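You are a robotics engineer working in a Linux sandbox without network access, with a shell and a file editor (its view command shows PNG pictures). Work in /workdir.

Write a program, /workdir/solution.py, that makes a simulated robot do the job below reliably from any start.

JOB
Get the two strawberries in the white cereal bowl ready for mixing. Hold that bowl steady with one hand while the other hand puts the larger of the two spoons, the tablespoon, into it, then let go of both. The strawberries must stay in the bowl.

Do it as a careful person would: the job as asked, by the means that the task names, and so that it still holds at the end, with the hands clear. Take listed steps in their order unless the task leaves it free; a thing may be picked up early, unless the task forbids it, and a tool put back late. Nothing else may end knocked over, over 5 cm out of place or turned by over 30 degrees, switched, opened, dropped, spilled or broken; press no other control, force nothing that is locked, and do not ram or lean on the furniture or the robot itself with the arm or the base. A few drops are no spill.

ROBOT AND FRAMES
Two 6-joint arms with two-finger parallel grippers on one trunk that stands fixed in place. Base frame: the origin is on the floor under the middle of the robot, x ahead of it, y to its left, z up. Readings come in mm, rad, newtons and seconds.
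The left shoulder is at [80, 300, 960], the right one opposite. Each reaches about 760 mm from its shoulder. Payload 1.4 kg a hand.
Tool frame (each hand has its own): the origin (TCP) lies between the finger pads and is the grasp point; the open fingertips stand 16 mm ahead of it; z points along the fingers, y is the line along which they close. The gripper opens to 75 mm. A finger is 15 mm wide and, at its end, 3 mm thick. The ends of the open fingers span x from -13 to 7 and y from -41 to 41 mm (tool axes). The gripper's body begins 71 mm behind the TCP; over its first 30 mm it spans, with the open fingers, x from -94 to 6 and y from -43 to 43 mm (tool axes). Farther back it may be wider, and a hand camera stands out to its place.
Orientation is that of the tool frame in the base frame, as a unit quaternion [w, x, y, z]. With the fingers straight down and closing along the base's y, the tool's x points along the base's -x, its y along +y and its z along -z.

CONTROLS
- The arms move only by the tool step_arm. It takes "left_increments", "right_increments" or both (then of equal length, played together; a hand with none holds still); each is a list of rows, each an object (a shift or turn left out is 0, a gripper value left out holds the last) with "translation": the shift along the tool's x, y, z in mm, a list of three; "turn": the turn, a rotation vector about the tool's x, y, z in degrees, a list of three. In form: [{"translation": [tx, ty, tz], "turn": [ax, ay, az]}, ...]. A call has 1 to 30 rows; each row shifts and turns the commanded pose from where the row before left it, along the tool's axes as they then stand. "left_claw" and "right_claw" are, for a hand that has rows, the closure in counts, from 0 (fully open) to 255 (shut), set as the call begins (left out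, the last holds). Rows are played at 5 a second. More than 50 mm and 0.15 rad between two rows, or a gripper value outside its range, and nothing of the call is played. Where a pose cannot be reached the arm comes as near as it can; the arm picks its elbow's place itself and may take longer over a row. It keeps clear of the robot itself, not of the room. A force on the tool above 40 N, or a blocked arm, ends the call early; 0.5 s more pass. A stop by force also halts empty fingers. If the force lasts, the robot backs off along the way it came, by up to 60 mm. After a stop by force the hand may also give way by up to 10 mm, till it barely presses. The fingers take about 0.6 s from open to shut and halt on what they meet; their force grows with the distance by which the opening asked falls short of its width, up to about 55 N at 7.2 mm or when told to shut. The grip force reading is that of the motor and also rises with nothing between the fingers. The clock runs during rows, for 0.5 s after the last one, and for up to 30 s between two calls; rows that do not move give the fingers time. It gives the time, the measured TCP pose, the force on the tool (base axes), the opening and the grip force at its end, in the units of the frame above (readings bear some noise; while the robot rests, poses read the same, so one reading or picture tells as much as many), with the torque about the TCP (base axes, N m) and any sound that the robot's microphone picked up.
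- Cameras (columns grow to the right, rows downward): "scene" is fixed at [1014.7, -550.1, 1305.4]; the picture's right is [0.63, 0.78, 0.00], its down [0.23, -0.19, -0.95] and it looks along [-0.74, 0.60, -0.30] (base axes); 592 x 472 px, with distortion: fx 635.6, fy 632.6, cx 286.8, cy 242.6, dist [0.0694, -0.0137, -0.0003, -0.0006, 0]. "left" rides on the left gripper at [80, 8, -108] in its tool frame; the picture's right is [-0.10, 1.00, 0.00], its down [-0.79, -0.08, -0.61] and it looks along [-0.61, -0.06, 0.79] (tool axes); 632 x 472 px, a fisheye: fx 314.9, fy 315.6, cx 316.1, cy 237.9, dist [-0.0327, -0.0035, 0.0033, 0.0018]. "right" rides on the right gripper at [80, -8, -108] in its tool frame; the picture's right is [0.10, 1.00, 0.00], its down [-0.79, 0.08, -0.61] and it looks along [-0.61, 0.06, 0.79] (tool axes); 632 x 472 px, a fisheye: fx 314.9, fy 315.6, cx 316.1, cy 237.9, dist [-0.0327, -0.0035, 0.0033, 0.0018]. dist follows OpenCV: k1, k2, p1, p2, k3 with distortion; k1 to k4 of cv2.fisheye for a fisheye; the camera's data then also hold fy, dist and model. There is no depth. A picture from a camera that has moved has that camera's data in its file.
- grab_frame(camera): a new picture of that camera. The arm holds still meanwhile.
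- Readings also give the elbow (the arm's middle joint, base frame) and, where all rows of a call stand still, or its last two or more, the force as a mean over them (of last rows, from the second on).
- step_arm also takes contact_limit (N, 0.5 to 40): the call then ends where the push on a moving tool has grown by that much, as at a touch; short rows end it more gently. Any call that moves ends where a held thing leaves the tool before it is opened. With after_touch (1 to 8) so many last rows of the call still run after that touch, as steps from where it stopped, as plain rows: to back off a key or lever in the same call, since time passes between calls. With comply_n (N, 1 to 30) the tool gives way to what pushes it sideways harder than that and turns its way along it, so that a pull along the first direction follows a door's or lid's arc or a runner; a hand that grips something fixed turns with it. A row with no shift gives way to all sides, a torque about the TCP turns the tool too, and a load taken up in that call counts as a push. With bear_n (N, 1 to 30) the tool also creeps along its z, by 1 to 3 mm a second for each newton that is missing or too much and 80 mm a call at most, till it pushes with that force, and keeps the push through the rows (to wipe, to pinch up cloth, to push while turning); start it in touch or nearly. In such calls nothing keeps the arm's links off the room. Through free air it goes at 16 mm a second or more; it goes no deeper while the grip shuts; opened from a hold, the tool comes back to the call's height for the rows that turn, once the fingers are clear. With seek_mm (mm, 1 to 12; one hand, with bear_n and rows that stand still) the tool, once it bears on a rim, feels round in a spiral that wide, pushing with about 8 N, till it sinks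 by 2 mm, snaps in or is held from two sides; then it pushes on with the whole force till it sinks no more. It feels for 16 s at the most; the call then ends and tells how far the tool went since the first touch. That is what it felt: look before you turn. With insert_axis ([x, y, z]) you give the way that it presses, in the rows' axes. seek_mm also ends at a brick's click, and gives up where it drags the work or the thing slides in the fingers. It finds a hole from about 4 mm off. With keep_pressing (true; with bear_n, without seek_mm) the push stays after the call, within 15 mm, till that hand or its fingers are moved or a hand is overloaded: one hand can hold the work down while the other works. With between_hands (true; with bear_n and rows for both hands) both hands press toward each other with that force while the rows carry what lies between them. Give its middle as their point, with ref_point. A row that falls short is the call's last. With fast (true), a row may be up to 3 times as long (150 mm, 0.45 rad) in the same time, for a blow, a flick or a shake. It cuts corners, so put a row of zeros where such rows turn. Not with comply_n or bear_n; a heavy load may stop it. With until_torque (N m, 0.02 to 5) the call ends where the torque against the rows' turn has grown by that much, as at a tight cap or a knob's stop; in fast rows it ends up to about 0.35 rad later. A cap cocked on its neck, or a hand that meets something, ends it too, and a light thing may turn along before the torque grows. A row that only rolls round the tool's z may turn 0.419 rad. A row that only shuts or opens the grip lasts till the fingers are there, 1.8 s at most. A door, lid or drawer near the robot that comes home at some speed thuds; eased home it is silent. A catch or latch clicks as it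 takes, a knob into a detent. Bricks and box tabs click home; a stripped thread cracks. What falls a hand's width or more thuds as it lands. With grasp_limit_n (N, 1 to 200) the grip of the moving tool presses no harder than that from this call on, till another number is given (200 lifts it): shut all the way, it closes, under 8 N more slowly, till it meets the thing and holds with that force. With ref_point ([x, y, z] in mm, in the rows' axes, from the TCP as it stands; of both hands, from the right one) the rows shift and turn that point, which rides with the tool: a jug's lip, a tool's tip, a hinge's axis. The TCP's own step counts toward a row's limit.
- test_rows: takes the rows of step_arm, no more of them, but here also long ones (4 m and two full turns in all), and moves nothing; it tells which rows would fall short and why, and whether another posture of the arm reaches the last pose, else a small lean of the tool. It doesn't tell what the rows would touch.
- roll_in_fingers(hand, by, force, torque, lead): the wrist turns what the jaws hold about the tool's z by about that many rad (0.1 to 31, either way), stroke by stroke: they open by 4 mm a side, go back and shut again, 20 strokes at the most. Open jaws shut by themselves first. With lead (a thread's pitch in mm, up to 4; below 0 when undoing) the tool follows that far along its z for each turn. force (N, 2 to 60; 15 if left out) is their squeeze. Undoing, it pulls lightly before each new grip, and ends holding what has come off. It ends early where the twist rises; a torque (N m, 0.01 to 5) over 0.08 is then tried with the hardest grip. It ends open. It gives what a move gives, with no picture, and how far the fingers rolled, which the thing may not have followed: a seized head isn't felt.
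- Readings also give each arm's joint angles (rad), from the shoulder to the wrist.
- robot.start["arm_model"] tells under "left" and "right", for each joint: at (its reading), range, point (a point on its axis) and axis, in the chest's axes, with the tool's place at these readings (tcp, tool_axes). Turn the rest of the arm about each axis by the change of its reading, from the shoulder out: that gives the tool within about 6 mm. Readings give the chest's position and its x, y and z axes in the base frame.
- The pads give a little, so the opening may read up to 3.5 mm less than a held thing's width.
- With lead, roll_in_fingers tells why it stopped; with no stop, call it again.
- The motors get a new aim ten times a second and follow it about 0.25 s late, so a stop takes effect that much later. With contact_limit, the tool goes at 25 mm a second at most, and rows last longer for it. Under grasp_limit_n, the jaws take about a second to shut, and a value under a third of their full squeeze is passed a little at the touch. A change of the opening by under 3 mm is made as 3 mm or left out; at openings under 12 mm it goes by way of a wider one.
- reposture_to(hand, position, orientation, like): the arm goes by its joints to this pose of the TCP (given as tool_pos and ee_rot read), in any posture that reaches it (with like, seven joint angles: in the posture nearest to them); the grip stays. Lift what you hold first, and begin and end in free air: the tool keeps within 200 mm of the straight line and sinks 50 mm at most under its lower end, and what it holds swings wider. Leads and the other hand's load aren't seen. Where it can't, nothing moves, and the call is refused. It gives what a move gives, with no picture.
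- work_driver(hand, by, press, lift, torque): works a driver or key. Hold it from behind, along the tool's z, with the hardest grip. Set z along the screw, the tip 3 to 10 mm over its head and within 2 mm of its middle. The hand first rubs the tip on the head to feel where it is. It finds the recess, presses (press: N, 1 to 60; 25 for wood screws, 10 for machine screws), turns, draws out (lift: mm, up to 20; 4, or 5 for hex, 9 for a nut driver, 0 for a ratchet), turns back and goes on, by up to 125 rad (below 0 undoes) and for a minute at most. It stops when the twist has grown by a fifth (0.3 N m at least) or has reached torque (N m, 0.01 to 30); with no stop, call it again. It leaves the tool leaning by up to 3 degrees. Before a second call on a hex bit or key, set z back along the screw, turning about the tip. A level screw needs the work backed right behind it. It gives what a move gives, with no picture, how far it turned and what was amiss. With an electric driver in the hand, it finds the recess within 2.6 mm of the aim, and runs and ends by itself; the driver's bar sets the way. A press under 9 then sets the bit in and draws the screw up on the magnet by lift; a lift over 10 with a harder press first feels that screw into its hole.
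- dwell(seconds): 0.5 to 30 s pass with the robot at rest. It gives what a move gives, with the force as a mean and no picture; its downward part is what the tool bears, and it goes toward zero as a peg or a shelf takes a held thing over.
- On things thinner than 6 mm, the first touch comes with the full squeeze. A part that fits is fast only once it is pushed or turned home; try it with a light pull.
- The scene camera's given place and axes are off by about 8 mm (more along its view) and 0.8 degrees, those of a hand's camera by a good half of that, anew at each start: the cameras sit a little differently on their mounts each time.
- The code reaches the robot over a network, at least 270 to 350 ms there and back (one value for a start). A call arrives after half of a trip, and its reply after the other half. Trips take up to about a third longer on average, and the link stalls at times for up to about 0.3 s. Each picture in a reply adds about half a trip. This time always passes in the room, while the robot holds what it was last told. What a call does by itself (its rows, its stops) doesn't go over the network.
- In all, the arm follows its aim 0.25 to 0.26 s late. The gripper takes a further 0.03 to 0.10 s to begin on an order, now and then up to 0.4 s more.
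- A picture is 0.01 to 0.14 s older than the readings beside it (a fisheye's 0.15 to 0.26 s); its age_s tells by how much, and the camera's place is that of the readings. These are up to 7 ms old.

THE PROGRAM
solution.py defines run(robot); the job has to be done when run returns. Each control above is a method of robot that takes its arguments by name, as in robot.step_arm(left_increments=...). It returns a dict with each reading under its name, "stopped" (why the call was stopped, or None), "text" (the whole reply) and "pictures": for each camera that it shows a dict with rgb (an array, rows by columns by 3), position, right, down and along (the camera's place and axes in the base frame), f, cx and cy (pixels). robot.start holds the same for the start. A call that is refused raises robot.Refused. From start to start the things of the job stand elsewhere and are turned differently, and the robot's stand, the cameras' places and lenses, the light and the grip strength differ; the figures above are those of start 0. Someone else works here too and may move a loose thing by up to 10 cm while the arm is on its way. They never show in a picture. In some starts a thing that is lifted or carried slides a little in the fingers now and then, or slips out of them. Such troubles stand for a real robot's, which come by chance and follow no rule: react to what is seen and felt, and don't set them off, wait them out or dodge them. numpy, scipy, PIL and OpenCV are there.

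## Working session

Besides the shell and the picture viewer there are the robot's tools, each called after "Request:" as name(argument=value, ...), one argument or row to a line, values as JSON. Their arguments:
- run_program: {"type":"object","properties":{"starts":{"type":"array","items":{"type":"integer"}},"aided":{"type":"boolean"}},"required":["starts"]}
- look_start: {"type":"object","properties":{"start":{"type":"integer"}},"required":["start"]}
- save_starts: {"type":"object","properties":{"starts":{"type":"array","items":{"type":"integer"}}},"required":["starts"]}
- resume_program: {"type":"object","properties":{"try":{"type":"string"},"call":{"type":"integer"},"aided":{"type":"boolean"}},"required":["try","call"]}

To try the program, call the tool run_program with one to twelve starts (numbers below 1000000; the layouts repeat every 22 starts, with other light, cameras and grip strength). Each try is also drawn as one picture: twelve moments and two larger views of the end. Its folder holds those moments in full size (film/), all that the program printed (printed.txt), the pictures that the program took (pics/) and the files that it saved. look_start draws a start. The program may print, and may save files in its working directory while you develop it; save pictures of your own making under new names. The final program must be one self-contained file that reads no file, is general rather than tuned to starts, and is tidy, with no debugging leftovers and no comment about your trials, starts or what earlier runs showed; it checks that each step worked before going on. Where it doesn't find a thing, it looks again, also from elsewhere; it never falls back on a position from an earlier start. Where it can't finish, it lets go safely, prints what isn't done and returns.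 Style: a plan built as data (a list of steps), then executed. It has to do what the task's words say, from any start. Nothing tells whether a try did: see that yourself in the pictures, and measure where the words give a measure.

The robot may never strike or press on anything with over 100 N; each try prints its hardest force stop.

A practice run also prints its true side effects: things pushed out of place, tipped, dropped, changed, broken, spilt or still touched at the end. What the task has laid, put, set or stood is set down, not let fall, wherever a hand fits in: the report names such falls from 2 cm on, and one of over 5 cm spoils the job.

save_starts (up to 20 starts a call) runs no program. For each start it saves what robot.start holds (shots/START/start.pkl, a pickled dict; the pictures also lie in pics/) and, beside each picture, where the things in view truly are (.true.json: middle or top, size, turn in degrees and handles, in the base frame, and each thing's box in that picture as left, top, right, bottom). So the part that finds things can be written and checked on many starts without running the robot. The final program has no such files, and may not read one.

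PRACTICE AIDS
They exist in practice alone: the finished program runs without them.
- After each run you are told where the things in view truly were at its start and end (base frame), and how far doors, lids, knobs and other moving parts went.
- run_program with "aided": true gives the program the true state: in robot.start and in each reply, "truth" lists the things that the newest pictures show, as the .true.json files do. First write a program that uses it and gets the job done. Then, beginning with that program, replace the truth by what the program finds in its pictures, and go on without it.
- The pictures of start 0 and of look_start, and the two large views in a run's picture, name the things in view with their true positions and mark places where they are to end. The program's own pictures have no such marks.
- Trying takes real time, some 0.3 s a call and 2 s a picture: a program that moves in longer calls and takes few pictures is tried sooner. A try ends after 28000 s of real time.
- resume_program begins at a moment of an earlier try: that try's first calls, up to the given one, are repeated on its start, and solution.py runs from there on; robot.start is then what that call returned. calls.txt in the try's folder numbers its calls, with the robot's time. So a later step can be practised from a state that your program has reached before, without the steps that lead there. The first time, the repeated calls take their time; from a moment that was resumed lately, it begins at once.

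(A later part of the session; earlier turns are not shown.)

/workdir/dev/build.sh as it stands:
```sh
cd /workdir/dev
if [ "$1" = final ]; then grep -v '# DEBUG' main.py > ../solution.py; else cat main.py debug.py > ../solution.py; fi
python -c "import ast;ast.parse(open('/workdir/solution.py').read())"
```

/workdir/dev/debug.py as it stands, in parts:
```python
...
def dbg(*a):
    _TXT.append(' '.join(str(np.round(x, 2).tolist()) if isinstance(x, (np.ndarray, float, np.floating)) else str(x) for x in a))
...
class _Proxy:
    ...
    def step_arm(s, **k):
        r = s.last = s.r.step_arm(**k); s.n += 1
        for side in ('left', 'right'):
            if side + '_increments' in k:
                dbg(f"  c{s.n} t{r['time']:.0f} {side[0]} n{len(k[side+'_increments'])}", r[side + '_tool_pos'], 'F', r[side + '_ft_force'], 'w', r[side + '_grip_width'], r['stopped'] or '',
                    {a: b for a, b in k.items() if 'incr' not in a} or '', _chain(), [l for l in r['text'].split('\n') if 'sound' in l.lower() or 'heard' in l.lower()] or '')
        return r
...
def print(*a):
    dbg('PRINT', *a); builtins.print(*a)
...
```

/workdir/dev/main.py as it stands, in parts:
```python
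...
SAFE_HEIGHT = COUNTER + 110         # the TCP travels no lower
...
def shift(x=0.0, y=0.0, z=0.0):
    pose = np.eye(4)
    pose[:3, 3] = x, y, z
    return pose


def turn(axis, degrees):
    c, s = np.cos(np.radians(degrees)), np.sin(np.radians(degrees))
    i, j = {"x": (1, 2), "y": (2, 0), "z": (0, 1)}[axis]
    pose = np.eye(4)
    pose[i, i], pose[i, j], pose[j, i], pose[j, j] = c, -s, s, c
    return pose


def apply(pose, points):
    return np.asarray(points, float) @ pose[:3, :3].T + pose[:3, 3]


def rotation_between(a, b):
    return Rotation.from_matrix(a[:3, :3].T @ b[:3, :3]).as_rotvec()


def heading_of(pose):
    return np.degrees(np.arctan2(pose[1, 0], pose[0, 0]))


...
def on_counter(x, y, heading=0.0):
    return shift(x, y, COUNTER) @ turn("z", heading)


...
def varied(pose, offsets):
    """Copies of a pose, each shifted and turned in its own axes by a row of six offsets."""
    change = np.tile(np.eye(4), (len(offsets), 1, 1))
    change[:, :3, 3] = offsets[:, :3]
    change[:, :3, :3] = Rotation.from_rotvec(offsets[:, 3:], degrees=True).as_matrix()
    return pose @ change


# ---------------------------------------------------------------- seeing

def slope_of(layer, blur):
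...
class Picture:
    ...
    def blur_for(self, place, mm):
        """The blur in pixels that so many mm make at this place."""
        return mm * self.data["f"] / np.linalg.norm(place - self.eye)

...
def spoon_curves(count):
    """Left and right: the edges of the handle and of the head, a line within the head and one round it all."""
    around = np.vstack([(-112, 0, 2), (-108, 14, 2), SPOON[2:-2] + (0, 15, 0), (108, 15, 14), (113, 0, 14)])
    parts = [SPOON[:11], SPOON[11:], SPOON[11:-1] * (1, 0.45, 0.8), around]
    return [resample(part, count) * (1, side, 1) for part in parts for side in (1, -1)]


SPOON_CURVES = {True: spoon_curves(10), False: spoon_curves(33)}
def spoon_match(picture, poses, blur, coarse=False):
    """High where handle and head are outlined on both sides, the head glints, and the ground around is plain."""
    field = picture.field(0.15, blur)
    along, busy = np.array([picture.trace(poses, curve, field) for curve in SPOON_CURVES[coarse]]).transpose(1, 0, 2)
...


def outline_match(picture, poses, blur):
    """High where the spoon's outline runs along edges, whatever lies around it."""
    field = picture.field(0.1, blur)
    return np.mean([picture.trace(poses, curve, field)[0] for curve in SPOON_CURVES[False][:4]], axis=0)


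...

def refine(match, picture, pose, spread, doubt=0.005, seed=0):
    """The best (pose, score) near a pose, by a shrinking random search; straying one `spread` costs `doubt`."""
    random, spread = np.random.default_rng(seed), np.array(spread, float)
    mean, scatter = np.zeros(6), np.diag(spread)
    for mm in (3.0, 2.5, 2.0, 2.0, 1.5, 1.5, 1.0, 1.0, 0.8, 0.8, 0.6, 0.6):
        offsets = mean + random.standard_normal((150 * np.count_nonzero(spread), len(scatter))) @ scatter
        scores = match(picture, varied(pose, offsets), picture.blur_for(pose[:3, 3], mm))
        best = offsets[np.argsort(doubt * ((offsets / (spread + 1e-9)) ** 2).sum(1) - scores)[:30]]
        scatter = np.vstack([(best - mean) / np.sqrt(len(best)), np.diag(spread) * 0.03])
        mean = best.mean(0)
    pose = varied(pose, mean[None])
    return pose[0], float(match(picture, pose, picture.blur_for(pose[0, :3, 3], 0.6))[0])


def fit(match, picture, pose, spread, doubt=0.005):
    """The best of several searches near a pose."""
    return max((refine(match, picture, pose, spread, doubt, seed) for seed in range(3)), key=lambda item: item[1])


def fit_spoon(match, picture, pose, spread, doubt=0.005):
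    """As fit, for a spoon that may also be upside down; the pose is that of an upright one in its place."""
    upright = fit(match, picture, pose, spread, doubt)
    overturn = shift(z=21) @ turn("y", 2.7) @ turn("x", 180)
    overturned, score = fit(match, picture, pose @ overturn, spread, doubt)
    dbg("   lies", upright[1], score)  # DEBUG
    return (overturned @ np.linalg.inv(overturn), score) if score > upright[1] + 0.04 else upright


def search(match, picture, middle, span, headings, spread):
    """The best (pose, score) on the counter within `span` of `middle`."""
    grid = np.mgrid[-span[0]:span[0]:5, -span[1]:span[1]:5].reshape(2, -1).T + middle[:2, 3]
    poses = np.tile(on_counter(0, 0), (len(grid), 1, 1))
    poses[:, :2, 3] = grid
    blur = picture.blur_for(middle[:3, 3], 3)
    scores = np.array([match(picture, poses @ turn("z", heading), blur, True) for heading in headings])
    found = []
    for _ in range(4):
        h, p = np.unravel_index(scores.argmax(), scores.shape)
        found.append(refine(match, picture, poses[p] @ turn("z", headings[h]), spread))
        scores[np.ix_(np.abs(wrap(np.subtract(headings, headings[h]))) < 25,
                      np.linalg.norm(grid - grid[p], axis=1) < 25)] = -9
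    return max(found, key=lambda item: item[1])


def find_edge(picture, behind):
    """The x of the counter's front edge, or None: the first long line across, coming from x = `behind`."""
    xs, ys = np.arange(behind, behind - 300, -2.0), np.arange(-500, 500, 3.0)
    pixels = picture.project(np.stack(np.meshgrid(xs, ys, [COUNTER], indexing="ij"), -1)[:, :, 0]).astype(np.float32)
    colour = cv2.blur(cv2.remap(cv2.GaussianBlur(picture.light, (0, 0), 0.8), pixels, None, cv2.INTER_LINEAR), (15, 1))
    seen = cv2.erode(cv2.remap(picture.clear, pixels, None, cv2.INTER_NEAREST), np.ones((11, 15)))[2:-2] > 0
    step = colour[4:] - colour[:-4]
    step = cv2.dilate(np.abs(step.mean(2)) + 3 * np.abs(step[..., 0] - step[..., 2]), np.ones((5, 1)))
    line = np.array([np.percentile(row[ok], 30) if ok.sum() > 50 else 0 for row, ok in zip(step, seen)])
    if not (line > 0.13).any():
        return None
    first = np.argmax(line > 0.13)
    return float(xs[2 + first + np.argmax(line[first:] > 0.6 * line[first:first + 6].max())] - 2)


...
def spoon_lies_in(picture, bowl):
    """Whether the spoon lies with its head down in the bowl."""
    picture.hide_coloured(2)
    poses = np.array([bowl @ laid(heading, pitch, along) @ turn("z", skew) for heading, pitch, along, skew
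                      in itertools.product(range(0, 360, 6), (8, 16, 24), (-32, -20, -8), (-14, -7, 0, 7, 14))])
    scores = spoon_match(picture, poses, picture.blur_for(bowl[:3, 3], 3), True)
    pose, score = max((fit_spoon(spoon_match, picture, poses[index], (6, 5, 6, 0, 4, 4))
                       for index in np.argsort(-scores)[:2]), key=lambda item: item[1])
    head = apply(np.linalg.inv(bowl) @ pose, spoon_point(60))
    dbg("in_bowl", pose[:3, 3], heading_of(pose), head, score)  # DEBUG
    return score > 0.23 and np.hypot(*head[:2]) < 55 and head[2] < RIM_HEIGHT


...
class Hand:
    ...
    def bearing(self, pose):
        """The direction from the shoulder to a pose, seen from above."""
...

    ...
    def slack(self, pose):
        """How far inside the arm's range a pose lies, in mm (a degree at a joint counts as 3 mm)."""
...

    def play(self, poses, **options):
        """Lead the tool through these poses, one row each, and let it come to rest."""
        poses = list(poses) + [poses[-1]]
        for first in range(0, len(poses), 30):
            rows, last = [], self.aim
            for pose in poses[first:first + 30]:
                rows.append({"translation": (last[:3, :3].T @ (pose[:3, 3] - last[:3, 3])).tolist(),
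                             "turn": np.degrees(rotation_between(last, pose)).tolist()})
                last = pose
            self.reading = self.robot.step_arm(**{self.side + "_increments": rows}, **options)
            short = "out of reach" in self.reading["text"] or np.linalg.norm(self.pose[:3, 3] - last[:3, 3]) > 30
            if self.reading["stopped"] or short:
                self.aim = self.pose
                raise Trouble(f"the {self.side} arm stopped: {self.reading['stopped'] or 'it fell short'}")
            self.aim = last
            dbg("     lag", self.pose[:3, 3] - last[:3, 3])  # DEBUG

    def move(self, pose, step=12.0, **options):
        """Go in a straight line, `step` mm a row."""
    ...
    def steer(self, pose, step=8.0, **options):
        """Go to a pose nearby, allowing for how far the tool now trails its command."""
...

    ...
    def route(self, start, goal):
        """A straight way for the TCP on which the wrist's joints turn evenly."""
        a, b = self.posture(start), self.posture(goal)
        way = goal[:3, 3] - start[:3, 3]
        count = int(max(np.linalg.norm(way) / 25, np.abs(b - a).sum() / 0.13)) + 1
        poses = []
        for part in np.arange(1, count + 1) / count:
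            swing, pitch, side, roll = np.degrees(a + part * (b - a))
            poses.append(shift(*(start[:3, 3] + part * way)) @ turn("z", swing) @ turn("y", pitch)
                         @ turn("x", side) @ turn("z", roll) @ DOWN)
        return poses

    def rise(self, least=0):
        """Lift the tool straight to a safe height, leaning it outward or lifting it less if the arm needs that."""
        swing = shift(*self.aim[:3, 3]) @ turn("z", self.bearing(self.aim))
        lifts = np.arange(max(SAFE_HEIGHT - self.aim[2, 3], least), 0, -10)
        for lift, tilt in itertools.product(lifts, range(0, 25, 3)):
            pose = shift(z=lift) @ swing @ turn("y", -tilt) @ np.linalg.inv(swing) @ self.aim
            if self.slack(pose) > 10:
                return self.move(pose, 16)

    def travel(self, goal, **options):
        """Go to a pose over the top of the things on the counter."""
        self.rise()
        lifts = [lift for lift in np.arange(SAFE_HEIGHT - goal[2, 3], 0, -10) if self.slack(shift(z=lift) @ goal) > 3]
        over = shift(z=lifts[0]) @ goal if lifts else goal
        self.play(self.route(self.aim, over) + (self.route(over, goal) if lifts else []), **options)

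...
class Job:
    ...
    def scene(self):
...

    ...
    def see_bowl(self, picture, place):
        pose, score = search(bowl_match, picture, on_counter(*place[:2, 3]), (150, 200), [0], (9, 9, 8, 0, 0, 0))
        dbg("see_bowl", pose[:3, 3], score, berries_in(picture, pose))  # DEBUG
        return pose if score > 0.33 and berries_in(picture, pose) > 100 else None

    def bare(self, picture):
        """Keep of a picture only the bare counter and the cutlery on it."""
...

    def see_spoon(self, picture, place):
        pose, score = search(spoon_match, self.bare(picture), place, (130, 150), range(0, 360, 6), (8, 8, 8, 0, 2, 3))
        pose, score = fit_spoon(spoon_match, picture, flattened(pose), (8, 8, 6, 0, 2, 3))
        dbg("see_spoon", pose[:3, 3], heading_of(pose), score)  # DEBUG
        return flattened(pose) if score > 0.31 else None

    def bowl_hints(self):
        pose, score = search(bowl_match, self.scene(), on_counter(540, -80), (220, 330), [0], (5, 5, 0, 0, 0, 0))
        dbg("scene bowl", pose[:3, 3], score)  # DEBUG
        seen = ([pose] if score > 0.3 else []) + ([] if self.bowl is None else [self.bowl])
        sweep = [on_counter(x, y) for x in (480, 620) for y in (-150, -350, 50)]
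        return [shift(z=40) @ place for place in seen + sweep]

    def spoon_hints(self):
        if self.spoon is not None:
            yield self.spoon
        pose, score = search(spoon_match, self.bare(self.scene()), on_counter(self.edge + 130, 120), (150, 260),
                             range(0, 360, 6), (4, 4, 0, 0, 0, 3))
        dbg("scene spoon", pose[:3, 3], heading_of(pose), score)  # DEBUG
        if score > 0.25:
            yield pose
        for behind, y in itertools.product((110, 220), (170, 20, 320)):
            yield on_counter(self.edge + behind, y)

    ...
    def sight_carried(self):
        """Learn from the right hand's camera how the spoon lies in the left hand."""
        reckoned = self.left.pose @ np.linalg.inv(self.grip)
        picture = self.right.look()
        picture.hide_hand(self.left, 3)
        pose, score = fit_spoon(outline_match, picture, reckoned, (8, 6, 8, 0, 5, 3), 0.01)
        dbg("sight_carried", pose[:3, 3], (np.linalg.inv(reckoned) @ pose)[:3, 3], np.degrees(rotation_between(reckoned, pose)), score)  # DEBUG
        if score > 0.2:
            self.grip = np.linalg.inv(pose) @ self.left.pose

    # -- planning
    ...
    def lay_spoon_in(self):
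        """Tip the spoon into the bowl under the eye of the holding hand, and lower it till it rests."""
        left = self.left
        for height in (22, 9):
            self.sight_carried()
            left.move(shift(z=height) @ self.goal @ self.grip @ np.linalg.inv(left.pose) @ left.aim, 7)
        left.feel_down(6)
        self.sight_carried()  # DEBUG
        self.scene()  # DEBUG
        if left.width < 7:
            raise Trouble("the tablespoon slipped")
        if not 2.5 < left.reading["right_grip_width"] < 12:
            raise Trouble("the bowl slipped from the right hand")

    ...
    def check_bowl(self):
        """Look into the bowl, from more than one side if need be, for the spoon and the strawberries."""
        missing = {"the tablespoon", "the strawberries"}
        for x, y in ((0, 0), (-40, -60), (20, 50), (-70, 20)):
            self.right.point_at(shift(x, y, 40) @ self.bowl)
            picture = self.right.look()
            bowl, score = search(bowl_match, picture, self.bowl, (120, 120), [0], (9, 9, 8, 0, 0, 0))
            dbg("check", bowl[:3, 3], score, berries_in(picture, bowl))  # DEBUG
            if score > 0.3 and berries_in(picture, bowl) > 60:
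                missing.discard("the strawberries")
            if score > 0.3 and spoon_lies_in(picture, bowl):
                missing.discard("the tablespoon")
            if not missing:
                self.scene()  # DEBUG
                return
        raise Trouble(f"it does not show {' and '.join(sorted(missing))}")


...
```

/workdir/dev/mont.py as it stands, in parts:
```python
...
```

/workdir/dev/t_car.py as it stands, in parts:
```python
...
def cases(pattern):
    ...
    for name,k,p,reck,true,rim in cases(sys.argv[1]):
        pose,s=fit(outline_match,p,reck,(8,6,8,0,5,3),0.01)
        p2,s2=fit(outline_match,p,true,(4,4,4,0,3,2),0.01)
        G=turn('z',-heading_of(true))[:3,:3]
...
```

```bash
cd /workdir/dev && cp main.py main_v2.py && python - <<'E'
s=open('main.py').read()
def rep(a,b,n=1):
    global s
    assert s.count(a)==n,(s.count(a),a)
    s=s.replace(a,b)
a=s.index("def search(");b=s.index("def find_edge(")
s=s[:a]+'''def search(match, picture, poses, spread, unlike=25):
    """The best (pose, score) near the most promising of many poses, of which no two are alike."""
    blur = picture.blur_for(poses[:, :3, 3].mean(0), 3)
    parts = np.array_split(poses, len(poses) // 4000 + 1)
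    scores, found = np.concatenate([match(picture, part, blur, True) for part in parts]), []
    for _ in range(4):
        best = poses[scores.argmax()]
        found.append(refine(match, picture, best, spread))
        near = np.linalg.norm(poses[:, :3, 3] - best[:3, 3], axis=1) < unlike
        scores[near & (poses[:, :3, 0] @ best[:3, 0] > 0.9)] = -9
    return max(found, key=lambda item: item[1])


'''+s[b:]
rep('''# ---------------------------------------------------------------- seeing
''','''def around(place, span, headings=(0,)):
    """Poses on the counter, in a grid within `span` of a place."""
    offsets = np.zeros((4 * span[0] * span[1] // 25, 6))
    offsets[:, :2] = np.mgrid[-span[0]:span[0]:5, -span[1]:span[1]:5].reshape(2, -1).T
    grid = varied(on_counter(*place[:2, 3]), offsets)
    return np.concatenate([grid @ turn("z", heading) for heading in headings])


# ---------------------------------------------------------------- seeing
''')
rep("    around = np.vstack(","    ground = np.vstack(")
rep("(1, 0.45, 0.8), around]","(1, 0.45, 0.8), ground]")
rep('''def outline_match(picture, poses, blur):''','''def outline_match(picture, poses, blur, coarse=False):''')
rep("for curve in SPOON_CURVES[False][:4]]","for curve in SPOON_CURVES[coarse][:4]]")
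rep("search(bowl_match, picture, on_counter(*place[:2, 3]), (150, 200), [0], (9, 9, 8, 0, 0, 0))","search(bowl_match, picture, around(place, (150, 200)), (9, 9, 8, 0, 0, 0))")
rep('''        pose, score = search(spoon_match, self.bare(picture), place, (130, 150), range(0, 360, 6), (8, 8, 8, 0, 2, 3))
''','''        poses = around(place, (130, 150), range(0, 360, 6))
        pose, score = search(spoon_match, self.bare(picture), poses, (8, 8, 8, 0, 2, 3))
''')
rep("search(bowl_match, self.scene(), on_counter(540, -80), (220, 330), [0], (5, 5, 0, 0, 0, 0))","search(bowl_match, self.scene(), around(shift(540, -80), (220, 330)), (5, 5, 0, 0, 0, 0))")
rep('''        pose, score = search(spoon_match, self.bare(self.scene()), on_counter(self.edge + 130, 120), (150, 260),
                             range(0, 360, 6), (4, 4, 0, 0, 0, 3))
''','''        poses = around(shift(self.edge + 130, 120), (150, 260), range(0, 360, 6))
        pose, score = search(spoon_match, self.bare(self.scene()), poses, (4, 4, 0, 0, 0, 3))
''')
rep("search(bowl_match, picture, self.bowl, (120, 120), [0], (9, 9, 8, 0, 0, 0))","search(bowl_match, picture, around(self.bowl, (120, 120)), (9, 9, 8, 0, 0, 0))")
a=s.index("    scores = spoon_match(picture, poses, picture.blur_for(bowl");b=s.index("    head = apply(np.linalg.inv(bowl)")
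s=s[:a]+'''    pose, score = search(spoon_match, picture, poses, (6, 5, 6, 0, 4, 4), 12)
    pose, score = fit_spoon(spoon_match, picture, pose, (6, 5, 6, 0, 4, 4))
'''+s[b:]
rep('''        pose, score = fit_spoon(outline_match, picture, reckoned, (8, 6, 8, 0, 5, 3), 0.01)
''','''        across, pitches = range(-24, 25, 4), (-4, 0, 4)
        offsets = np.array(list(itertools.product(across, range(-12, 13, 4), across, [0], pitches, [0])), float)
        pose, score = search(outline_match, picture, varied(reckoned, offsets), (4, 4, 4, 0, 3, 2), 12)
''')
rep("if score > 0.2:\n            self.grip","if score > 0.22:\n            self.grip")
rep('''def fit(match, picture, pose, spread, doubt=0.005):''','''def fit(match, picture, pose, spread):''')
rep("refine(match, picture, pose, spread, doubt, seed) for seed","refine(match, picture, pose, spread, seed) for seed")
rep("def fit_spoon(match, picture, pose, spread, doubt=0.005):","def fit_spoon(match, picture, pose, spread):")
rep("upright = fit(match, picture, pose, spread, doubt)","upright = fit(match, picture, pose, spread)")
rep("pose @ overturn, spread, doubt)","pose @ overturn, spread)")
rep('''def refine(match, picture, pose, spread, doubt=0.005, seed=0):
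    """The best (pose, score) near a pose, by a shrinking random search; straying one `spread` costs `doubt`."""''','''def refine(match, picture, pose, spread, seed=0):
    """The best (pose, score) near a pose, by a shrinking random search that would rather not stray far."""''')
rep("np.argsort(doubt * (","np.argsort(0.005 * (")
rep('''        for height in (22, 9):
            self.sight_carried()
''','''        for height in (30, 18, 9):
            if height < 30:
                self.sight_carried()
''')
rep('''    def play(self, poses, **options):
        """Lead the tool through these poses, one row each, and let it come to rest."""
        poses = list(poses) + [poses[-1]]
''','''    def leant(self, pose):
        """The pose, leant outward about the TCP if the arm reaches it only so."""
        swing = shift(*pose[:3, 3]) @ turn("z", self.bearing(pose))
        poses = (swing @ turn("y", -tilt) @ np.linalg.inv(swing) @ pose for tilt in np.arange(0, 25, 0.5))
        return next((pose for pose in poses if self.slack(pose) > 3), pose)

    def play(self, poses, **options):
        """Lead the tool through these poses, one row each, and let it come to rest."""
        if min(self.slack(pose) for pose in poses) <= 3: dbg("     LEANT", min(self.slack(pose) for pose in poses), min(self.slack(self.leant(pose)) for pose in poses))  # DEBUG
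        poses = [self.leant(pose) for pose in (*poses, poses[-1])]
''')
a=s.index("    def rise(");b=s.index("    def travel(")
s=s[:a]+'''    def rise(self, least=0):
        """Lift the tool straight to a safe height, or as near to it as the arm gets."""
        for lift in np.arange(max(SAFE_HEIGHT - self.aim[2, 3], least), 0, -10):
            if self.slack(self.leant(shift(z=lift) @ self.aim)) > 3:
                return self.move(shift(z=lift) @ self.aim, 16)

'''+s[b:]
rep("np.abs(b - a).sum() / 0.13","np.abs(b - a).sum() / 0.115")
open('main.py','w').write(s)
d=open('debug.py').read()
d=d.replace("if 'sound' in l.lower() or 'heard' in l.lower()] or '')","if not l.startswith(('time:', 'left_', 'right_', 'chest', 'left joints', 'right joints', 'truth'))][:3] or '')")
open('debug.py','w').write(d)
t=open('t_car.py').read()
t=t.replace("pose,s=fit(outline_match,p,reck,(8,6,8,0,5,3),0.01)","across=range(-24,25,4);offsets=np.array(list(itertools.product(across, range(-12, 13, 4), across, [0], (-4,0,4), [0])), float);pose,s=search(outline_match,p,varied(reck,offsets),(4,4,4,0,3,2),12)").replace("(4,4,4,0,3,2),0.01)","(4,4,4,0,3,2))")
open('t_car.py','w').write(t)
E
python t_car.py '01[2]_*'; python t_car.py '009_*'
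```

```text
012_start110:19 0 reck [ 16. -11.  11.] fit [-0. -1. -2.] 0.26 | from true [ 2.  1. -2.] 0.26
012_start110:20 1 reck [20.  7.  6.] fit [ 0.  3. -4.] 0.28 | from true [-0.  2. -3.] 0.27
012_start110:42 0 reck [ 15. -11.   9.] fit [ 1.  3. -2.] 0.23 | from true [ 1.  1. -2.] 0.22
012_start110:43 1 reck [19.  4.  6.] fit [  7.  16. -10.] 0.26 | from true [-0. -1. -3.] 0.24
012_start110:44 2 reck [14. -2. -3.] fit [  9.  12. -11.] 0.26 | from true [ 0.  0. -3.] 0.25
012_start111:19 0 reck [ 6. -5.  9.] fit [-2.  4. -5.] 0.37 | from true [ 0.  2. -4.] 0.35
012_start111:20 1 reck [ 6. -6.  9.] fit [-3. -6.  0.] 0.36 | from true [-2. -2. -2.] 0.36
012_start111:21 2 reck [ 6. -6.  9.] fit [-4. -9.  7.] 0.38 | from true [-1. -3. -1.] 0.37
012_start112:24 0 reck [ 18. -13.  14.] fit [ 0.  2. -5.] 0.38 | from true [ 1.  1. -4.] 0.38
012_start112:25 1 reck [ 22. -13.   9.] fit [ -3. -12.   4.] 0.41 | from true [-1. -5. -0.] 0.4
012_start112:26 2 reck [ 20. -11.   7.] fit [ -2. -10.   4.] 0.43 | from true [ 0. -4. -1.] 0.42
012_start114:19 0 reck [ 14. -18.   9.] fit [ 1. -2.  2.] 0.38 | from true [2. 2. 0.] 0.38
012_start114:20 1 reck [20. -8.  7.] fit [ -2. -15.  11.] 0.42 | from true [-0. -3.  3.] 0.42
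012_start114:21 2 reck [ 19. -13.   5.] fit [ -2. -11.  10.] 0.37 | from true [-1. -3.  3.] 0.37
012_start115:13 0 reck [11. -4. 11.] fit [  5.   8. -10.] 0.31 | from true [ 0.  1. -4.] 0.3
012_start115:14 1 reck [13. -0. 12.] fit [-2. -4. -0.] 0.38 | from true [-1. -1. -3.] 0.36
012_start115:15 2 reck [ 9. -5.  4.] fit [-1. -6.  1.] 0.37 | from true [ 1.  0. -5.] 0.35
012_start123:19 0 reck [ 13. -13.   0.] fit [ 5. -3.  2.] 0.41 | from true [4. 0. 1.] 0.4
012_start123:20 1 reck [ 15. -12.  -4.] fit [-1. -2.  4.] 0.39 | from true [-1.  2. -1.] 0.36
012_start123:21 2 reck [ 14. -13.  -7.] fit [ -5. -21.  18.] 0.39 | from true [-1.  3. -1.] 0.35
012_start127:27 0 reck [ 7. -9. 22.] fit [-1.  2. -1.] 0.33 | from true [-1.  5. -2.] 0.35
012_start127:28 1 reck [14. -7. 19.] fit [-3. -3.  4.] 0.39 | from true [-2.  1.  1.] 0.38
012_start127:44 0 reck [  6. -12.  20.] fit [10.  5. -3.] 0.37 | from true [-1. -0. -0.] 0.36
012_start127:45 1 reck [  8. -13.  17.] fit [-3. -4.  2.] 0.41 | from true [-2. -1. -1.] 0.42
012_start127:46 2 reck [  9. -14.  18.] fit [-1. -3.  1.] 0.42 | from true [-1. -2. -0.] 0.42
012_start129:49 0 reck [-8.  5. -8.] fit [10. 18. -7.] 0.36 | from true [ 1.  2. -4.] 0.33
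012_start129:50 1 reck [-10.   4.  -5.] fit [  8.  16. -11.] 0.31 | from true [-6.  1. -2.] 0.32
012_start129:51 2 reck [-10.   3.  -5.] fit [-3.  3. -4.] 0.31 | from true [-3.  2. -3.] 0.3
009_start102:20 0 reck [ 4. -6. -4.] fit [ 1.  7. -6.] 0.38 | from true [ 1.  1. -2.] 0.37
009_start102:21 1 reck [ 2. -6. -3.] fit [ 4.  7. -5.] 0.42 | from true [ 0. -2. -0.] 0.4
009_start102:22 2 reck [ 2. -7. -5.] fit [-3. -8.  4.] 0.45 | from true [-3. -3.  1.] 0.44
009_start107:50 0 reck [-0.  3. -7.] fit [17. 17. -5.] 0.37 | from true [ 2. -1. -1.] 0.38
009_start107:51 1 reck [-2.  2. -6.] fit [11. 20. -9.] 0.33 | from true [-1.  1. -0.] 0.28
009_start107:52 2 reck [-3.  3. -5.] fit [ 10.  21. -15.] 0.28 | from true [-2.  2. -1.] 0.29
009_start88:43 0 reck [ 13. -11.  11.] fit [ 6.  6. -3.] 0.34 | from true [ 3.  2. -2.] 0.29
009_start88:44 1 reck [18.  4.  9.] fit [ 4. 10. -9.] 0.31 | from true [ 1.  2. -5.] 0.27
009_start88:45 2 reck [12. -6.  0.] fit [ 6. 10. -9.] 0.3 | from true [-0.  1. -3.] 0.3
009_start90:24 0 reck [20. -8.  6.] fit [ 6.  6. -9.] 0.34 | from true [-1. -2. -1.] 0.34
009_start90:25 1 reck [22. -6.  4.] fit [-3.  4. -6.] 0.32 | from true [-4.  1. -4.] 0.36
009_start90:26 2 reck [17. -7. -2.] fit [-4.  3. -4.] 0.27 | from true [-2. -3. -3.] 0.27
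009_start92:19 0 reck [ 12. -15.   8.] fit [-2. -5.  4.] 0.33 | from true [-1. -2. -2.] 0.34
009_start92:20 1 reck [18. -2.  7.] fit [-3. -1. -1.] 0.36 | from true [-3.  1. -3.] 0.36
009_start92:21 2 reck [15. -7.  4.] fit [-2.  4. -5.] 0.42 | from true [-2.  3. -3.] 0.42
009_start95:19 0 reck [16. -8. 11.] fit [ 0. -0. -4.] 0.31 | from true [-0. -0. -2.] 0.33
009_start95:20 1 reck [20.  1.  8.] fit [-1.  2. -6.] 0.33 | from true [-3. -3. -3.] 0.31
009_start95:21 2 reck [17. -5.  7.] fit [ -4. -16.   7.] 0.41 | from true [-2. -5. -2.] 0.39
009_start97:19 0 reck [-11.  -2.   2.] fit [ 3.  8. -6.] 0.44 | from true [-0.  4. -4.] 0.39
009_start97:20 1 reck [-9. -3.  6.] fit [  4.  10. -12.] 0.39 | from true [ 1. -1. -3.] 0.38
009_start97:21 2 reck [-10.  -0.   6.] fit [ -2. -10.   6.] 0.39 | from true [ 1. -2. -2.] 0.4
009_start99:19 0 reck [ 2. -3. 14.] fit [ 1.  6. -5.] 0.38 | from true [ 0.  4. -4.] 0.39
009_start99:20 1 reck [ 2. -3. 15.] fit [ 1. 10. -7.] 0.38 | from true [-0. -2. -1.] 0.33
009_start99:21 2 reck [ 2. -1. 14.] fit [-3. -7.  2.] 0.36 | from true [-2. -6. -1.] 0.35
```

```bash
cd /workdir/dev && cat > t_car2.py <<'E'
from t_car import *
E=[]
for pat in ('009_*','012_*'):
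  for name,k,p,reck,true,rim in cases(pat):
    across=range(-24,25,4);offsets=np.array(list(itertools.product(across, range(-12, 13, 4), across, [0], (-4,0,4), [0])), float);pose,s=search(outline_match,p,varied(reck,offsets),(4,4,4,0,3,2),12)
    G=turn('z',-heading_of(true))[:3,:3];row=[]
    ray=pose[:3,3]-p.eye;ray/=np.linalg.norm(ray);d=(pose-reck)[:3,3]
    for w in (0,0.25,0.5,1): row.append(G@(reck[:3,3]+d-(1-w)*(d@ray)*ray-true[:3,3]))
    row.append(np.degrees(rotation_between(true,reck)));row.append(np.degrees(rotation_between(true,pose)))
    E.append(row)
E=np.array(E)
for i,n in enumerate(['w0','w.25','w.5','w1','rot reck','rot fit']): print(n,E[:,i].mean(0).round(1),E[:,i].std(0).round(1),np.abs(E[:,i]).max(0).round(1))
E
python t_car2.py
```

```text
w0 [ 0.1 -7.4  3.4] [3.4 5.8 4.5] [ 9.3 18.5 13.7]
w.25 [ 0.4 -5.1  2.1] [3.7 6.  4.4] [11.1 14.3 10.7]
w.5 [ 0.7 -2.9  0.7] [4.  6.8 4.8] [12.9 13.3 10.5]
w1 [ 1.3  1.6 -2.1] [4.8 9.4 6.5] [16.6 21.1 17.8]
rot reck [-0.2  2.4  0.1] [0.7 2.6 2. ] [ 2.4 10.6  4.7]
rot fit [-0.2  3.7  0.8] [0.7 3.3 2.1] [ 2.2 12.2  6.2]
```

```bash
cd /workdir/dev && python - <<'E'
s=open('main.py').read()
def rep(a,b,n=1):
    global s
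    assert s.count(a)==n,(s.count(a),a)
    s=s.replace(a,b)
rep('''            self.grip = np.linalg.inv(pose) @ self.left.pose
''','''            error, ray = pose[:3, 3] - reckoned[:3, 3], pose[:3, 3] - picture.eye
            error -= 0.5 * (error @ ray) / (ray @ ray) * ray    # one picture is least sure of the distance
            self.grip = np.linalg.inv(shift(*error) @ reckoned) @ self.left.pose
''')
rep('''        for height in (30, 18, 9):
            if height < 30:
                self.sight_carried()
            left.move(shift(z=height) @ self.goal @ self.grip @ np.linalg.inv(left.pose) @ left.aim, 7)
''','''        left.move(shift(z=30) @ self.goal @ self.grip, 8)
        for height in (20, 10):
            self.sight_carried()
            left.steer(shift(z=height) @ self.goal @ self.grip, 7)
''')
open('main.py','w').write(s)
E
bash build.sh
```

```text
(no output)
```

Request:
run_program(
  starts=[110,127,132,151,122,130],
  aided=true,
)

```text
start 110: the program ran to its end; ended at 218 s after 106 calls; force stops 0; side effects: none; picture: runs/013_start110/film.png
truly, at the start (base frame, mm): tablespoon middle [513.0, 151.0, 910.0], turned -126.0 degrees; dessert bowl middle [600.0, -100.0, 934.0], turned -90.0 degrees; strawberry middle [582.0, -107.0, 921.0], turned -62.0 degrees; strawberry middle [616.0, -86.0, 921.0], turned -79.0 degrees; right island cupboard door middle [529.0, -179.0, 511.0], turned to 0.0 degrees (shut 0.0, open 108.0); left island cupboard door middle [529.0, 179.0, 511.0], turned to 0.0 degrees (shut 0.0, open 108.0); top utensil unit drawer middle [728.0, -582.0, 780.0], slid to 0.0 (shut 0.0, open 475.0)
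truly, at the end (base frame, mm): tablespoon middle [502.0, 97.0, 910.0], turned -164.0 degrees; dessert bowl middle [600.0, -100.0, 934.0], turned -90.0 degrees; strawberry middle [582.0, -107.0, 921.0], turned -62.0 degrees; strawberry middle [616.0, -86.0, 921.0], turned -79.0 degrees; strawberry top middle [928.0, 290.0, 907.0], turned -90.0 degrees; strawberry top middle [941.0, 265.0, 907.0], turned -84.0 degrees; strawberry top middle [953.0, 300.0, 906.0], turned -34.0 degrees; strawberry middle [940.0, 445.0, 914.0], turned -74.0 degrees; strawberry clamshell middle [945.0, 421.0, 918.0], turned -81.0 degrees; strawberry middle [954.0, 400.0, 915.0], turned -106.0 degrees; strawberry top middle [963.0, 330.0, 911.0], turned -90.0 degrees; clamshell lid middle [965.0, 296.0, 913.0], turned to 180.0 degrees (shut 0.0, open 180.0); strawberry top middle [971.0, 279.0, 911.0], turned -111.0 degrees; strawberry slice middle [904.0, 9.0, 959.0], turned -82.0 degrees; glass bowl middle [907.0, 4.0, 943.0], turned -90.0 degrees; strawberry top middle [996.0, 310.0, 910.0], turned -96.0 degrees
truly, parts that move: right island cupboard door turns from 0 (shut) to 108 (open) degrees: 0 at the start, 0 to 0 on the way, 0 at the end; left island cupboard door turns from 0 (shut) to 108 (open) degrees: 0 at the start, 0 to 0 on the way, 0 at the end; top utensil unit drawer slides from 0 (shut) to 475 (open) mm: 0 at the start, 0 to 0 on the way, 0 at the end; clamshell lid turns from 0 (shut) to 180 (open) degrees: 180 at the start, 180 to 180 on the way, 180 at the end
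Could not lay the tablespoon handy: the tablespoon is no longer where it lay.
Could not lay the tablespoon handy: the left arm stopped: it fell short.
While letting go: the left arm stopped: it fell short
Could not lay the tablespoon handy: the fingers missed the tablespoon's edges.
Could not lay the tablespoon handy: the fingers missed the tablespoon's edges.
Could not find the tablespoon: the tablespoon is not to be seen.
Could not find the tablespoon: the tablespoon is not to be seen.
Not done: find the tablespoon; lay the tablespoon handy; hold the bowl; bring the tablespoon over the bowl; lay the tablespoon in the bowl; let go of the tablespoon; let go of the bowl

start 127: the program ran to its end; ended at 162 s after 82 calls; force stops 0; side effects: none; picture: runs/013_start127/film.png
truly, at the start (base frame, mm): tablespoon middle [433.0, 124.0, 910.0], turned -88.0 degrees; dessert bowl middle [500.0, -150.0, 934.0], turned -90.0 degrees; strawberry middle [482.0, -157.0, 921.0], turned -62.0 degrees; right island cupboard door middle [429.0, -229.0, 511.0], turned to 0.0 degrees (shut 0.0, open 108.0); left island cupboard door middle [429.0, 129.0, 511.0], turned to 0.0 degrees (shut 0.0, open 108.0); top cutlery unit drawer middle [628.0, 532.0, 780.0], slid to 0.0 (shut 0.0, open 475.0)
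truly, at the end (base frame, mm): tablespoon middle [491.0, -116.0, 954.0], turned -64.0 degrees; dessert bowl middle [503.0, -157.0, 934.0], turned -97.0 degrees; strawberry middle [489.0, -174.0, 922.0], turned -74.0 degrees; strawberry middle [520.0, -144.0, 921.0], turned -90.0 degrees; strawberry slice middle [772.0, -86.0, 964.0], turned -121.0 degrees; strawberry slice middle [766.0, -43.0, 958.0], turned 0.0 degrees; strawberry slice middle [776.0, -66.0, 956.0], turned 68.0 degrees; strawberry slice middle [796.0, -80.0, 958.0], turned 11.0 degrees; strawberry slice middle [777.0, -27.0, 956.0], turned 157.0 degrees; strawberry slice middle [791.0, -46.0, 954.0], turned -1.0 degrees; strawberry slice middle [804.0, -41.0, 959.0], turned -82.0 degrees; strawberry slice middle [816.0, -78.0, 955.0], turned -32.0 degrees; glass bowl middle [807.0, -46.0, 943.0], turned -90.0 degrees; cutting board middle [800.0, -50.0, 909.0], turned -90.0 degrees; strawberry slice middle [822.0, -55.0, 960.0], turned 126.0 degrees; strawberry slice middle [807.0, -18.0, 956.0], turned 110.0 degrees
truly, parts that move: right island cupboard door turns from 0 (shut) to 108 (open) degrees: 0 at the start, 0 to 0 on the way, 0 at the end; left island cupboard door turns from 0 (shut) to 108 (open) degrees: 0 at the start, 0 to 0 on the way, 0 at the end; top cutlery unit drawer slides from 0 (shut) to 475 (open) mm: 0 at the start, 0 to 0 on the way, 0 at the end
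Could not bring the tablespoon over the bowl: the fingers missed the tablespoon's edges.
Done: the tablespoon is in the bowl with the strawberries.

start 132: the program ran to its end; ended at 259 s after 128 calls; force stops 0; side effects: none; picture: runs/013_start132/film.png
truly, at the start (base frame, mm): tablespoon middle [513.0, 151.0, 910.0], turned -126.0 degrees; dessert bowl middle [600.0, -100.0, 934.0], turned -90.0 degrees; strawberry middle [582.0, -107.0, 921.0], turned -62.0 degrees; left island cupboard door middle [529.0, 179.0, 511.0], turned to 0.0 degrees (shut 0.0, open 108.0); right island cupboard door middle [529.0, -179.0, 511.0], turned to 0.0 degrees (shut 0.0, open 108.0); top utensil unit drawer middle [728.0, -582.0, 780.0], slid to 0.0 (shut 0.0, open 475.0); top cutlery unit drawer middle [728.0, 582.0, 780.0], slid to 0.0 (shut 0.0, open 475.0)
truly, at the end (base frame, mm): tablespoon middle [565.0, -43.0, 962.0], turned -54.0 degrees; dessert bowl middle [608.0, -106.0, 934.0], turned -99.0 degrees; strawberry middle [596.0, -124.0, 921.0], turned -63.0 degrees; strawberry middle [623.0, -90.0, 921.0], turned -91.0 degrees; cutting board middle [900.0, 0.0, 909.0], turned -90.0 degrees; glass bowl middle [907.0, 4.0, 943.0], turned -90.0 degrees; strawberry slice middle [907.0, 32.0, 956.0], turned 110.0 degrees; teaspoon middle [815.0, -400.0, 907.0], turned -15.0 degrees; strawberry slice middle [935.0, 2.0, 970.0], turned -155.0 degrees
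truly, parts that move: left island cupboard door turns from 0 (shut) to 108 (open) degrees: 0 at the start, 0 to 0 on the way, 0 at the end; right island cupboard door turns from 0 (shut) to 108 (open) degrees: 0 at the start, 0 to 0 on the way, 0 at the end; top utensil unit drawer slides from 0 (shut) to 475 (open) mm: 0 at the start, 0 to 0 on the way, 0 at the end; top cutlery unit drawer slides from 0 (shut) to 475 (open) mm: 0 at the start, 0 to 0 on the way, 0 at the end; clamshell lid turns from 0 (shut) to 180 (open) degrees: 180 at the start, 180 to 180 on the way, 180 at the end
Could not lay the tablespoon handy: the tablespoon is no longer where it lay.
Could not lay the tablespoon handy: the left arm stopped: stopped in row 13 (left hand): the held thing left the tool; the commanded pose is now the measured one.
Could not let go of the tablespoon: the left arm stopped: it fell short.
Done: the tablespoon is in the bowl with the strawberries.

start 151: the program ran to its end; ended at 231 s after 121 calls; force stops 0; side effects: none; picture: runs/013_start151/film.png
truly, at the start (base frame, mm): tablespoon middle [550.0, 121.0, 910.0], turned 101.0 degrees; dessert bowl middle [600.0, -200.0, 934.0], turned -90.0 degrees; strawberry middle [582.0, -207.0, 921.0], turned -62.0 degrees; top cutlery unit drawer middle [728.0, 482.0, 780.0], slid to 0.0 (shut 0.0, open 475.0); right island cupboard door middle [529.0, -279.0, 511.0], turned to 0.0 degrees (shut 0.0, open 108.0)
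truly, at the end (base frame, mm): tablespoon middle [572.0, -171.0, 954.0], turned -45.0 degrees; dessert bowl middle [603.0, -201.0, 934.0], turned -95.0 degrees; strawberry middle [586.0, -213.0, 921.0], turned -76.0 degrees; strawberry middle [618.0, -186.0, 921.0], turned -78.0 degrees; strawberry slice middle [872.0, -136.0, 964.0], turned -121.0 degrees; glass bowl middle [907.0, -96.0, 943.0], turned -90.0 degrees; cutting board middle [900.0, -100.0, 909.0], turned -90.0 degrees; strawberry slice middle [907.0, -68.0, 956.0], turned 110.0 degrees; strawberry slice middle [935.0, -98.0, 970.0], turned -155.0 degrees; teaspoon middle [815.0, -500.0, 907.0], turned -15.0 degrees
truly, parts that move: top cutlery unit drawer slides from 0 (shut) to 475 (open) mm: 0 at the start, 0 to 0 on the way, 0 at the end; right island cupboard door turns from 0 (shut) to 108 (open) degrees: 0 at the start, 0 to 0 on the way, 0 at the end; clamshell lid turns from 0 (shut) to 180 (open) degrees: 180 at the start, 180 to 180 on the way, 180 at the end; left island cupboard door turns from 0 (shut) to 108 (open) degrees: 0 at the start, 0 to 0 on the way, 0 at the end
Could not lay the tablespoon handy: the left arm stopped: stopped in row 4 (left hand): the held thing left the tool; the commanded pose is now the measured one.
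Done: the tablespoon is in the bowl with the strawberries.

start 122: the program ran to its end; ended at 101 s after 52 calls; force stops 0; side effects: none; picture: runs/013_start122/film.png
truly, at the start (base frame, mm): tablespoon middle [470.0, 188.0, 910.0], turned 18.0 degrees; dessert bowl middle [550.0, -100.0, 934.0], turned -90.0 degrees; strawberry middle [532.0, -107.0, 921.0], turned -62.0 degrees; strawberry middle [566.0, -86.0, 921.0], turned -79.0 degrees; right island cupboard door middle [479.0, -179.0, 511.0], turned to 0.0 degrees (shut 0.0, open 108.0); left island cupboard door middle [479.0, 179.0, 511.0], turned to 0.0 degrees (shut 0.0, open 108.0)
truly, at the end (base frame, mm): tablespoon middle [538.0, -58.0, 954.0], turned -63.0 degrees; dessert bowl middle [551.0, -100.0, 934.0], turned -94.0 degrees; strawberry middle [540.0, -118.0, 921.0], turned -61.0 degrees; strawberry middle [567.0, -84.0, 920.0], turned -80.0 degrees; strawberry slice middle [822.0, -36.0, 964.0], turned -121.0 degrees; glass bowl middle [857.0, 4.0, 943.0], turned -90.0 degrees; cutting board middle [850.0, 0.0, 909.0], turned -90.0 degrees; strawberry slice middle [857.0, 32.0, 956.0], turned 110.0 degrees; strawberry slice middle [885.0, 2.0, 970.0], turned -155.0 degrees; teaspoon middle [765.0, -400.0, 907.0], turned -15.0 degrees; strawberry slice middle [894.0, 16.0, 960.0], turned 86.0 degrees
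truly, parts that move: right island cupboard door turns from 0 (shut) to 108 (open) degrees: 0 at the start, 0 to 0 on the way, 0 at the end; left island cupboard door turns from 0 (shut) to 108 (open) degrees: 0 at the start, 0 to 0 on the way, 0 at the end
Done: the tablespoon is in the bowl with the strawberries.

start 130: the program ran to its end; ended at 304 s after 138 calls; force stops 0; side effects: spoon on the floor; picture: runs/013_start130/film.png
truly, at the start (base frame, mm): tablespoon middle [481.0, 121.0, 910.0], turned -30.0 degrees; dessert bowl middle [550.0, -50.0, 934.0], turned -90.0 degrees; strawberry middle [532.0, -57.0, 921.0], turned -62.0 degrees; left island cupboard door middle [479.0, 229.0, 511.0], turned to 0.0 degrees (shut 0.0, open 108.0); right island cupboard door middle [479.0, -129.0, 511.0], turned to 0.0 degrees (shut 0.0, open 108.0); top utensil unit drawer middle [678.0, -532.0, 780.0], slid to 0.0 (shut 0.0, open 475.0)
truly, at the end (base frame, mm): tablespoon middle [373.0, 191.0, 10.0], turned -149.0 degrees; dessert bowl middle [550.0, -50.0, 934.0], turned -92.0 degrees; strawberry middle [545.0, -71.0, 922.0], turned -67.0 degrees; strawberry middle [566.0, -36.0, 921.0], turned -81.0 degrees; strawberry top middle [878.0, 340.0, 907.0], turned -90.0 degrees; strawberry slice middle [822.0, 14.0, 964.0], turned -121.0 degrees; strawberry top middle [891.0, 315.0, 907.0], turned -84.0 degrees; strawberry slice middle [816.0, 57.0, 958.0], turned 0.0 degrees; strawberry slice middle [826.0, 34.0, 956.0], turned 68.0 degrees; strawberry slice middle [827.0, 73.0, 956.0], turned 157.0 degrees; strawberry top middle [903.0, 350.0, 906.0], turned -34.0 degrees; strawberry slice middle [846.0, 20.0, 958.0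], turned 11.0 degrees; clamshell lid middle [915.0, 346.0, 913.0], turned to 180.0 degrees (shut 0.0, open 180.0); strawberry top middle [913.0, 380.0, 911.0], turned -90.0 degrees; strawberry top middle [921.0, 329.0, 911.0], turned -111.0 degrees; strawberry slice middle [853.0, 19.0, 942.0], turned -104.0 degrees
truly, parts that move: left island cupboard door turns from 0 (shut) to 108 (open) degrees: 0 at the start, 0 to 0 on the way, 0 at the end; right island cupboard door turns from 0 (shut) to 108 (open) degrees: 0 at the start, 0 to 0 on the way, 0 at the end; top utensil unit drawer slides from 0 (shut) to 475 (open) mm: 0 at the start, 0 to 0 on the way, 0 at the end; clamshell lid turns from 0 (shut) to 180 (open) degrees: 180 at the start, 180 to 180 on the way, 180 at the end
Could not bring the tablespoon over the bowl: the left arm stopped: stopped in row 11 (left hand): the held thing left the tool; the commanded pose is now the measured one.
Could not confirm what is in the bowl: it does not show the tablespoon.
Could not find the tablespoon: the tablespoon is not to be seen.
Could not find the tablespoon: the tablespoon is not to be seen.
Could not find the tablespoon: the tablespoon is not to be seen.
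Could not find the tablespoon: the tablespoon is not to be seen.
Could not find the tablespoon: the tablespoon is not to be seen.
Not done: find the tablespoon; lay the tablespoon handy; hold the bowl; bring the tablespoon over the bowl; lay the tablespoon in the bowl; let go of the tablespoon; let go of the bowl
```

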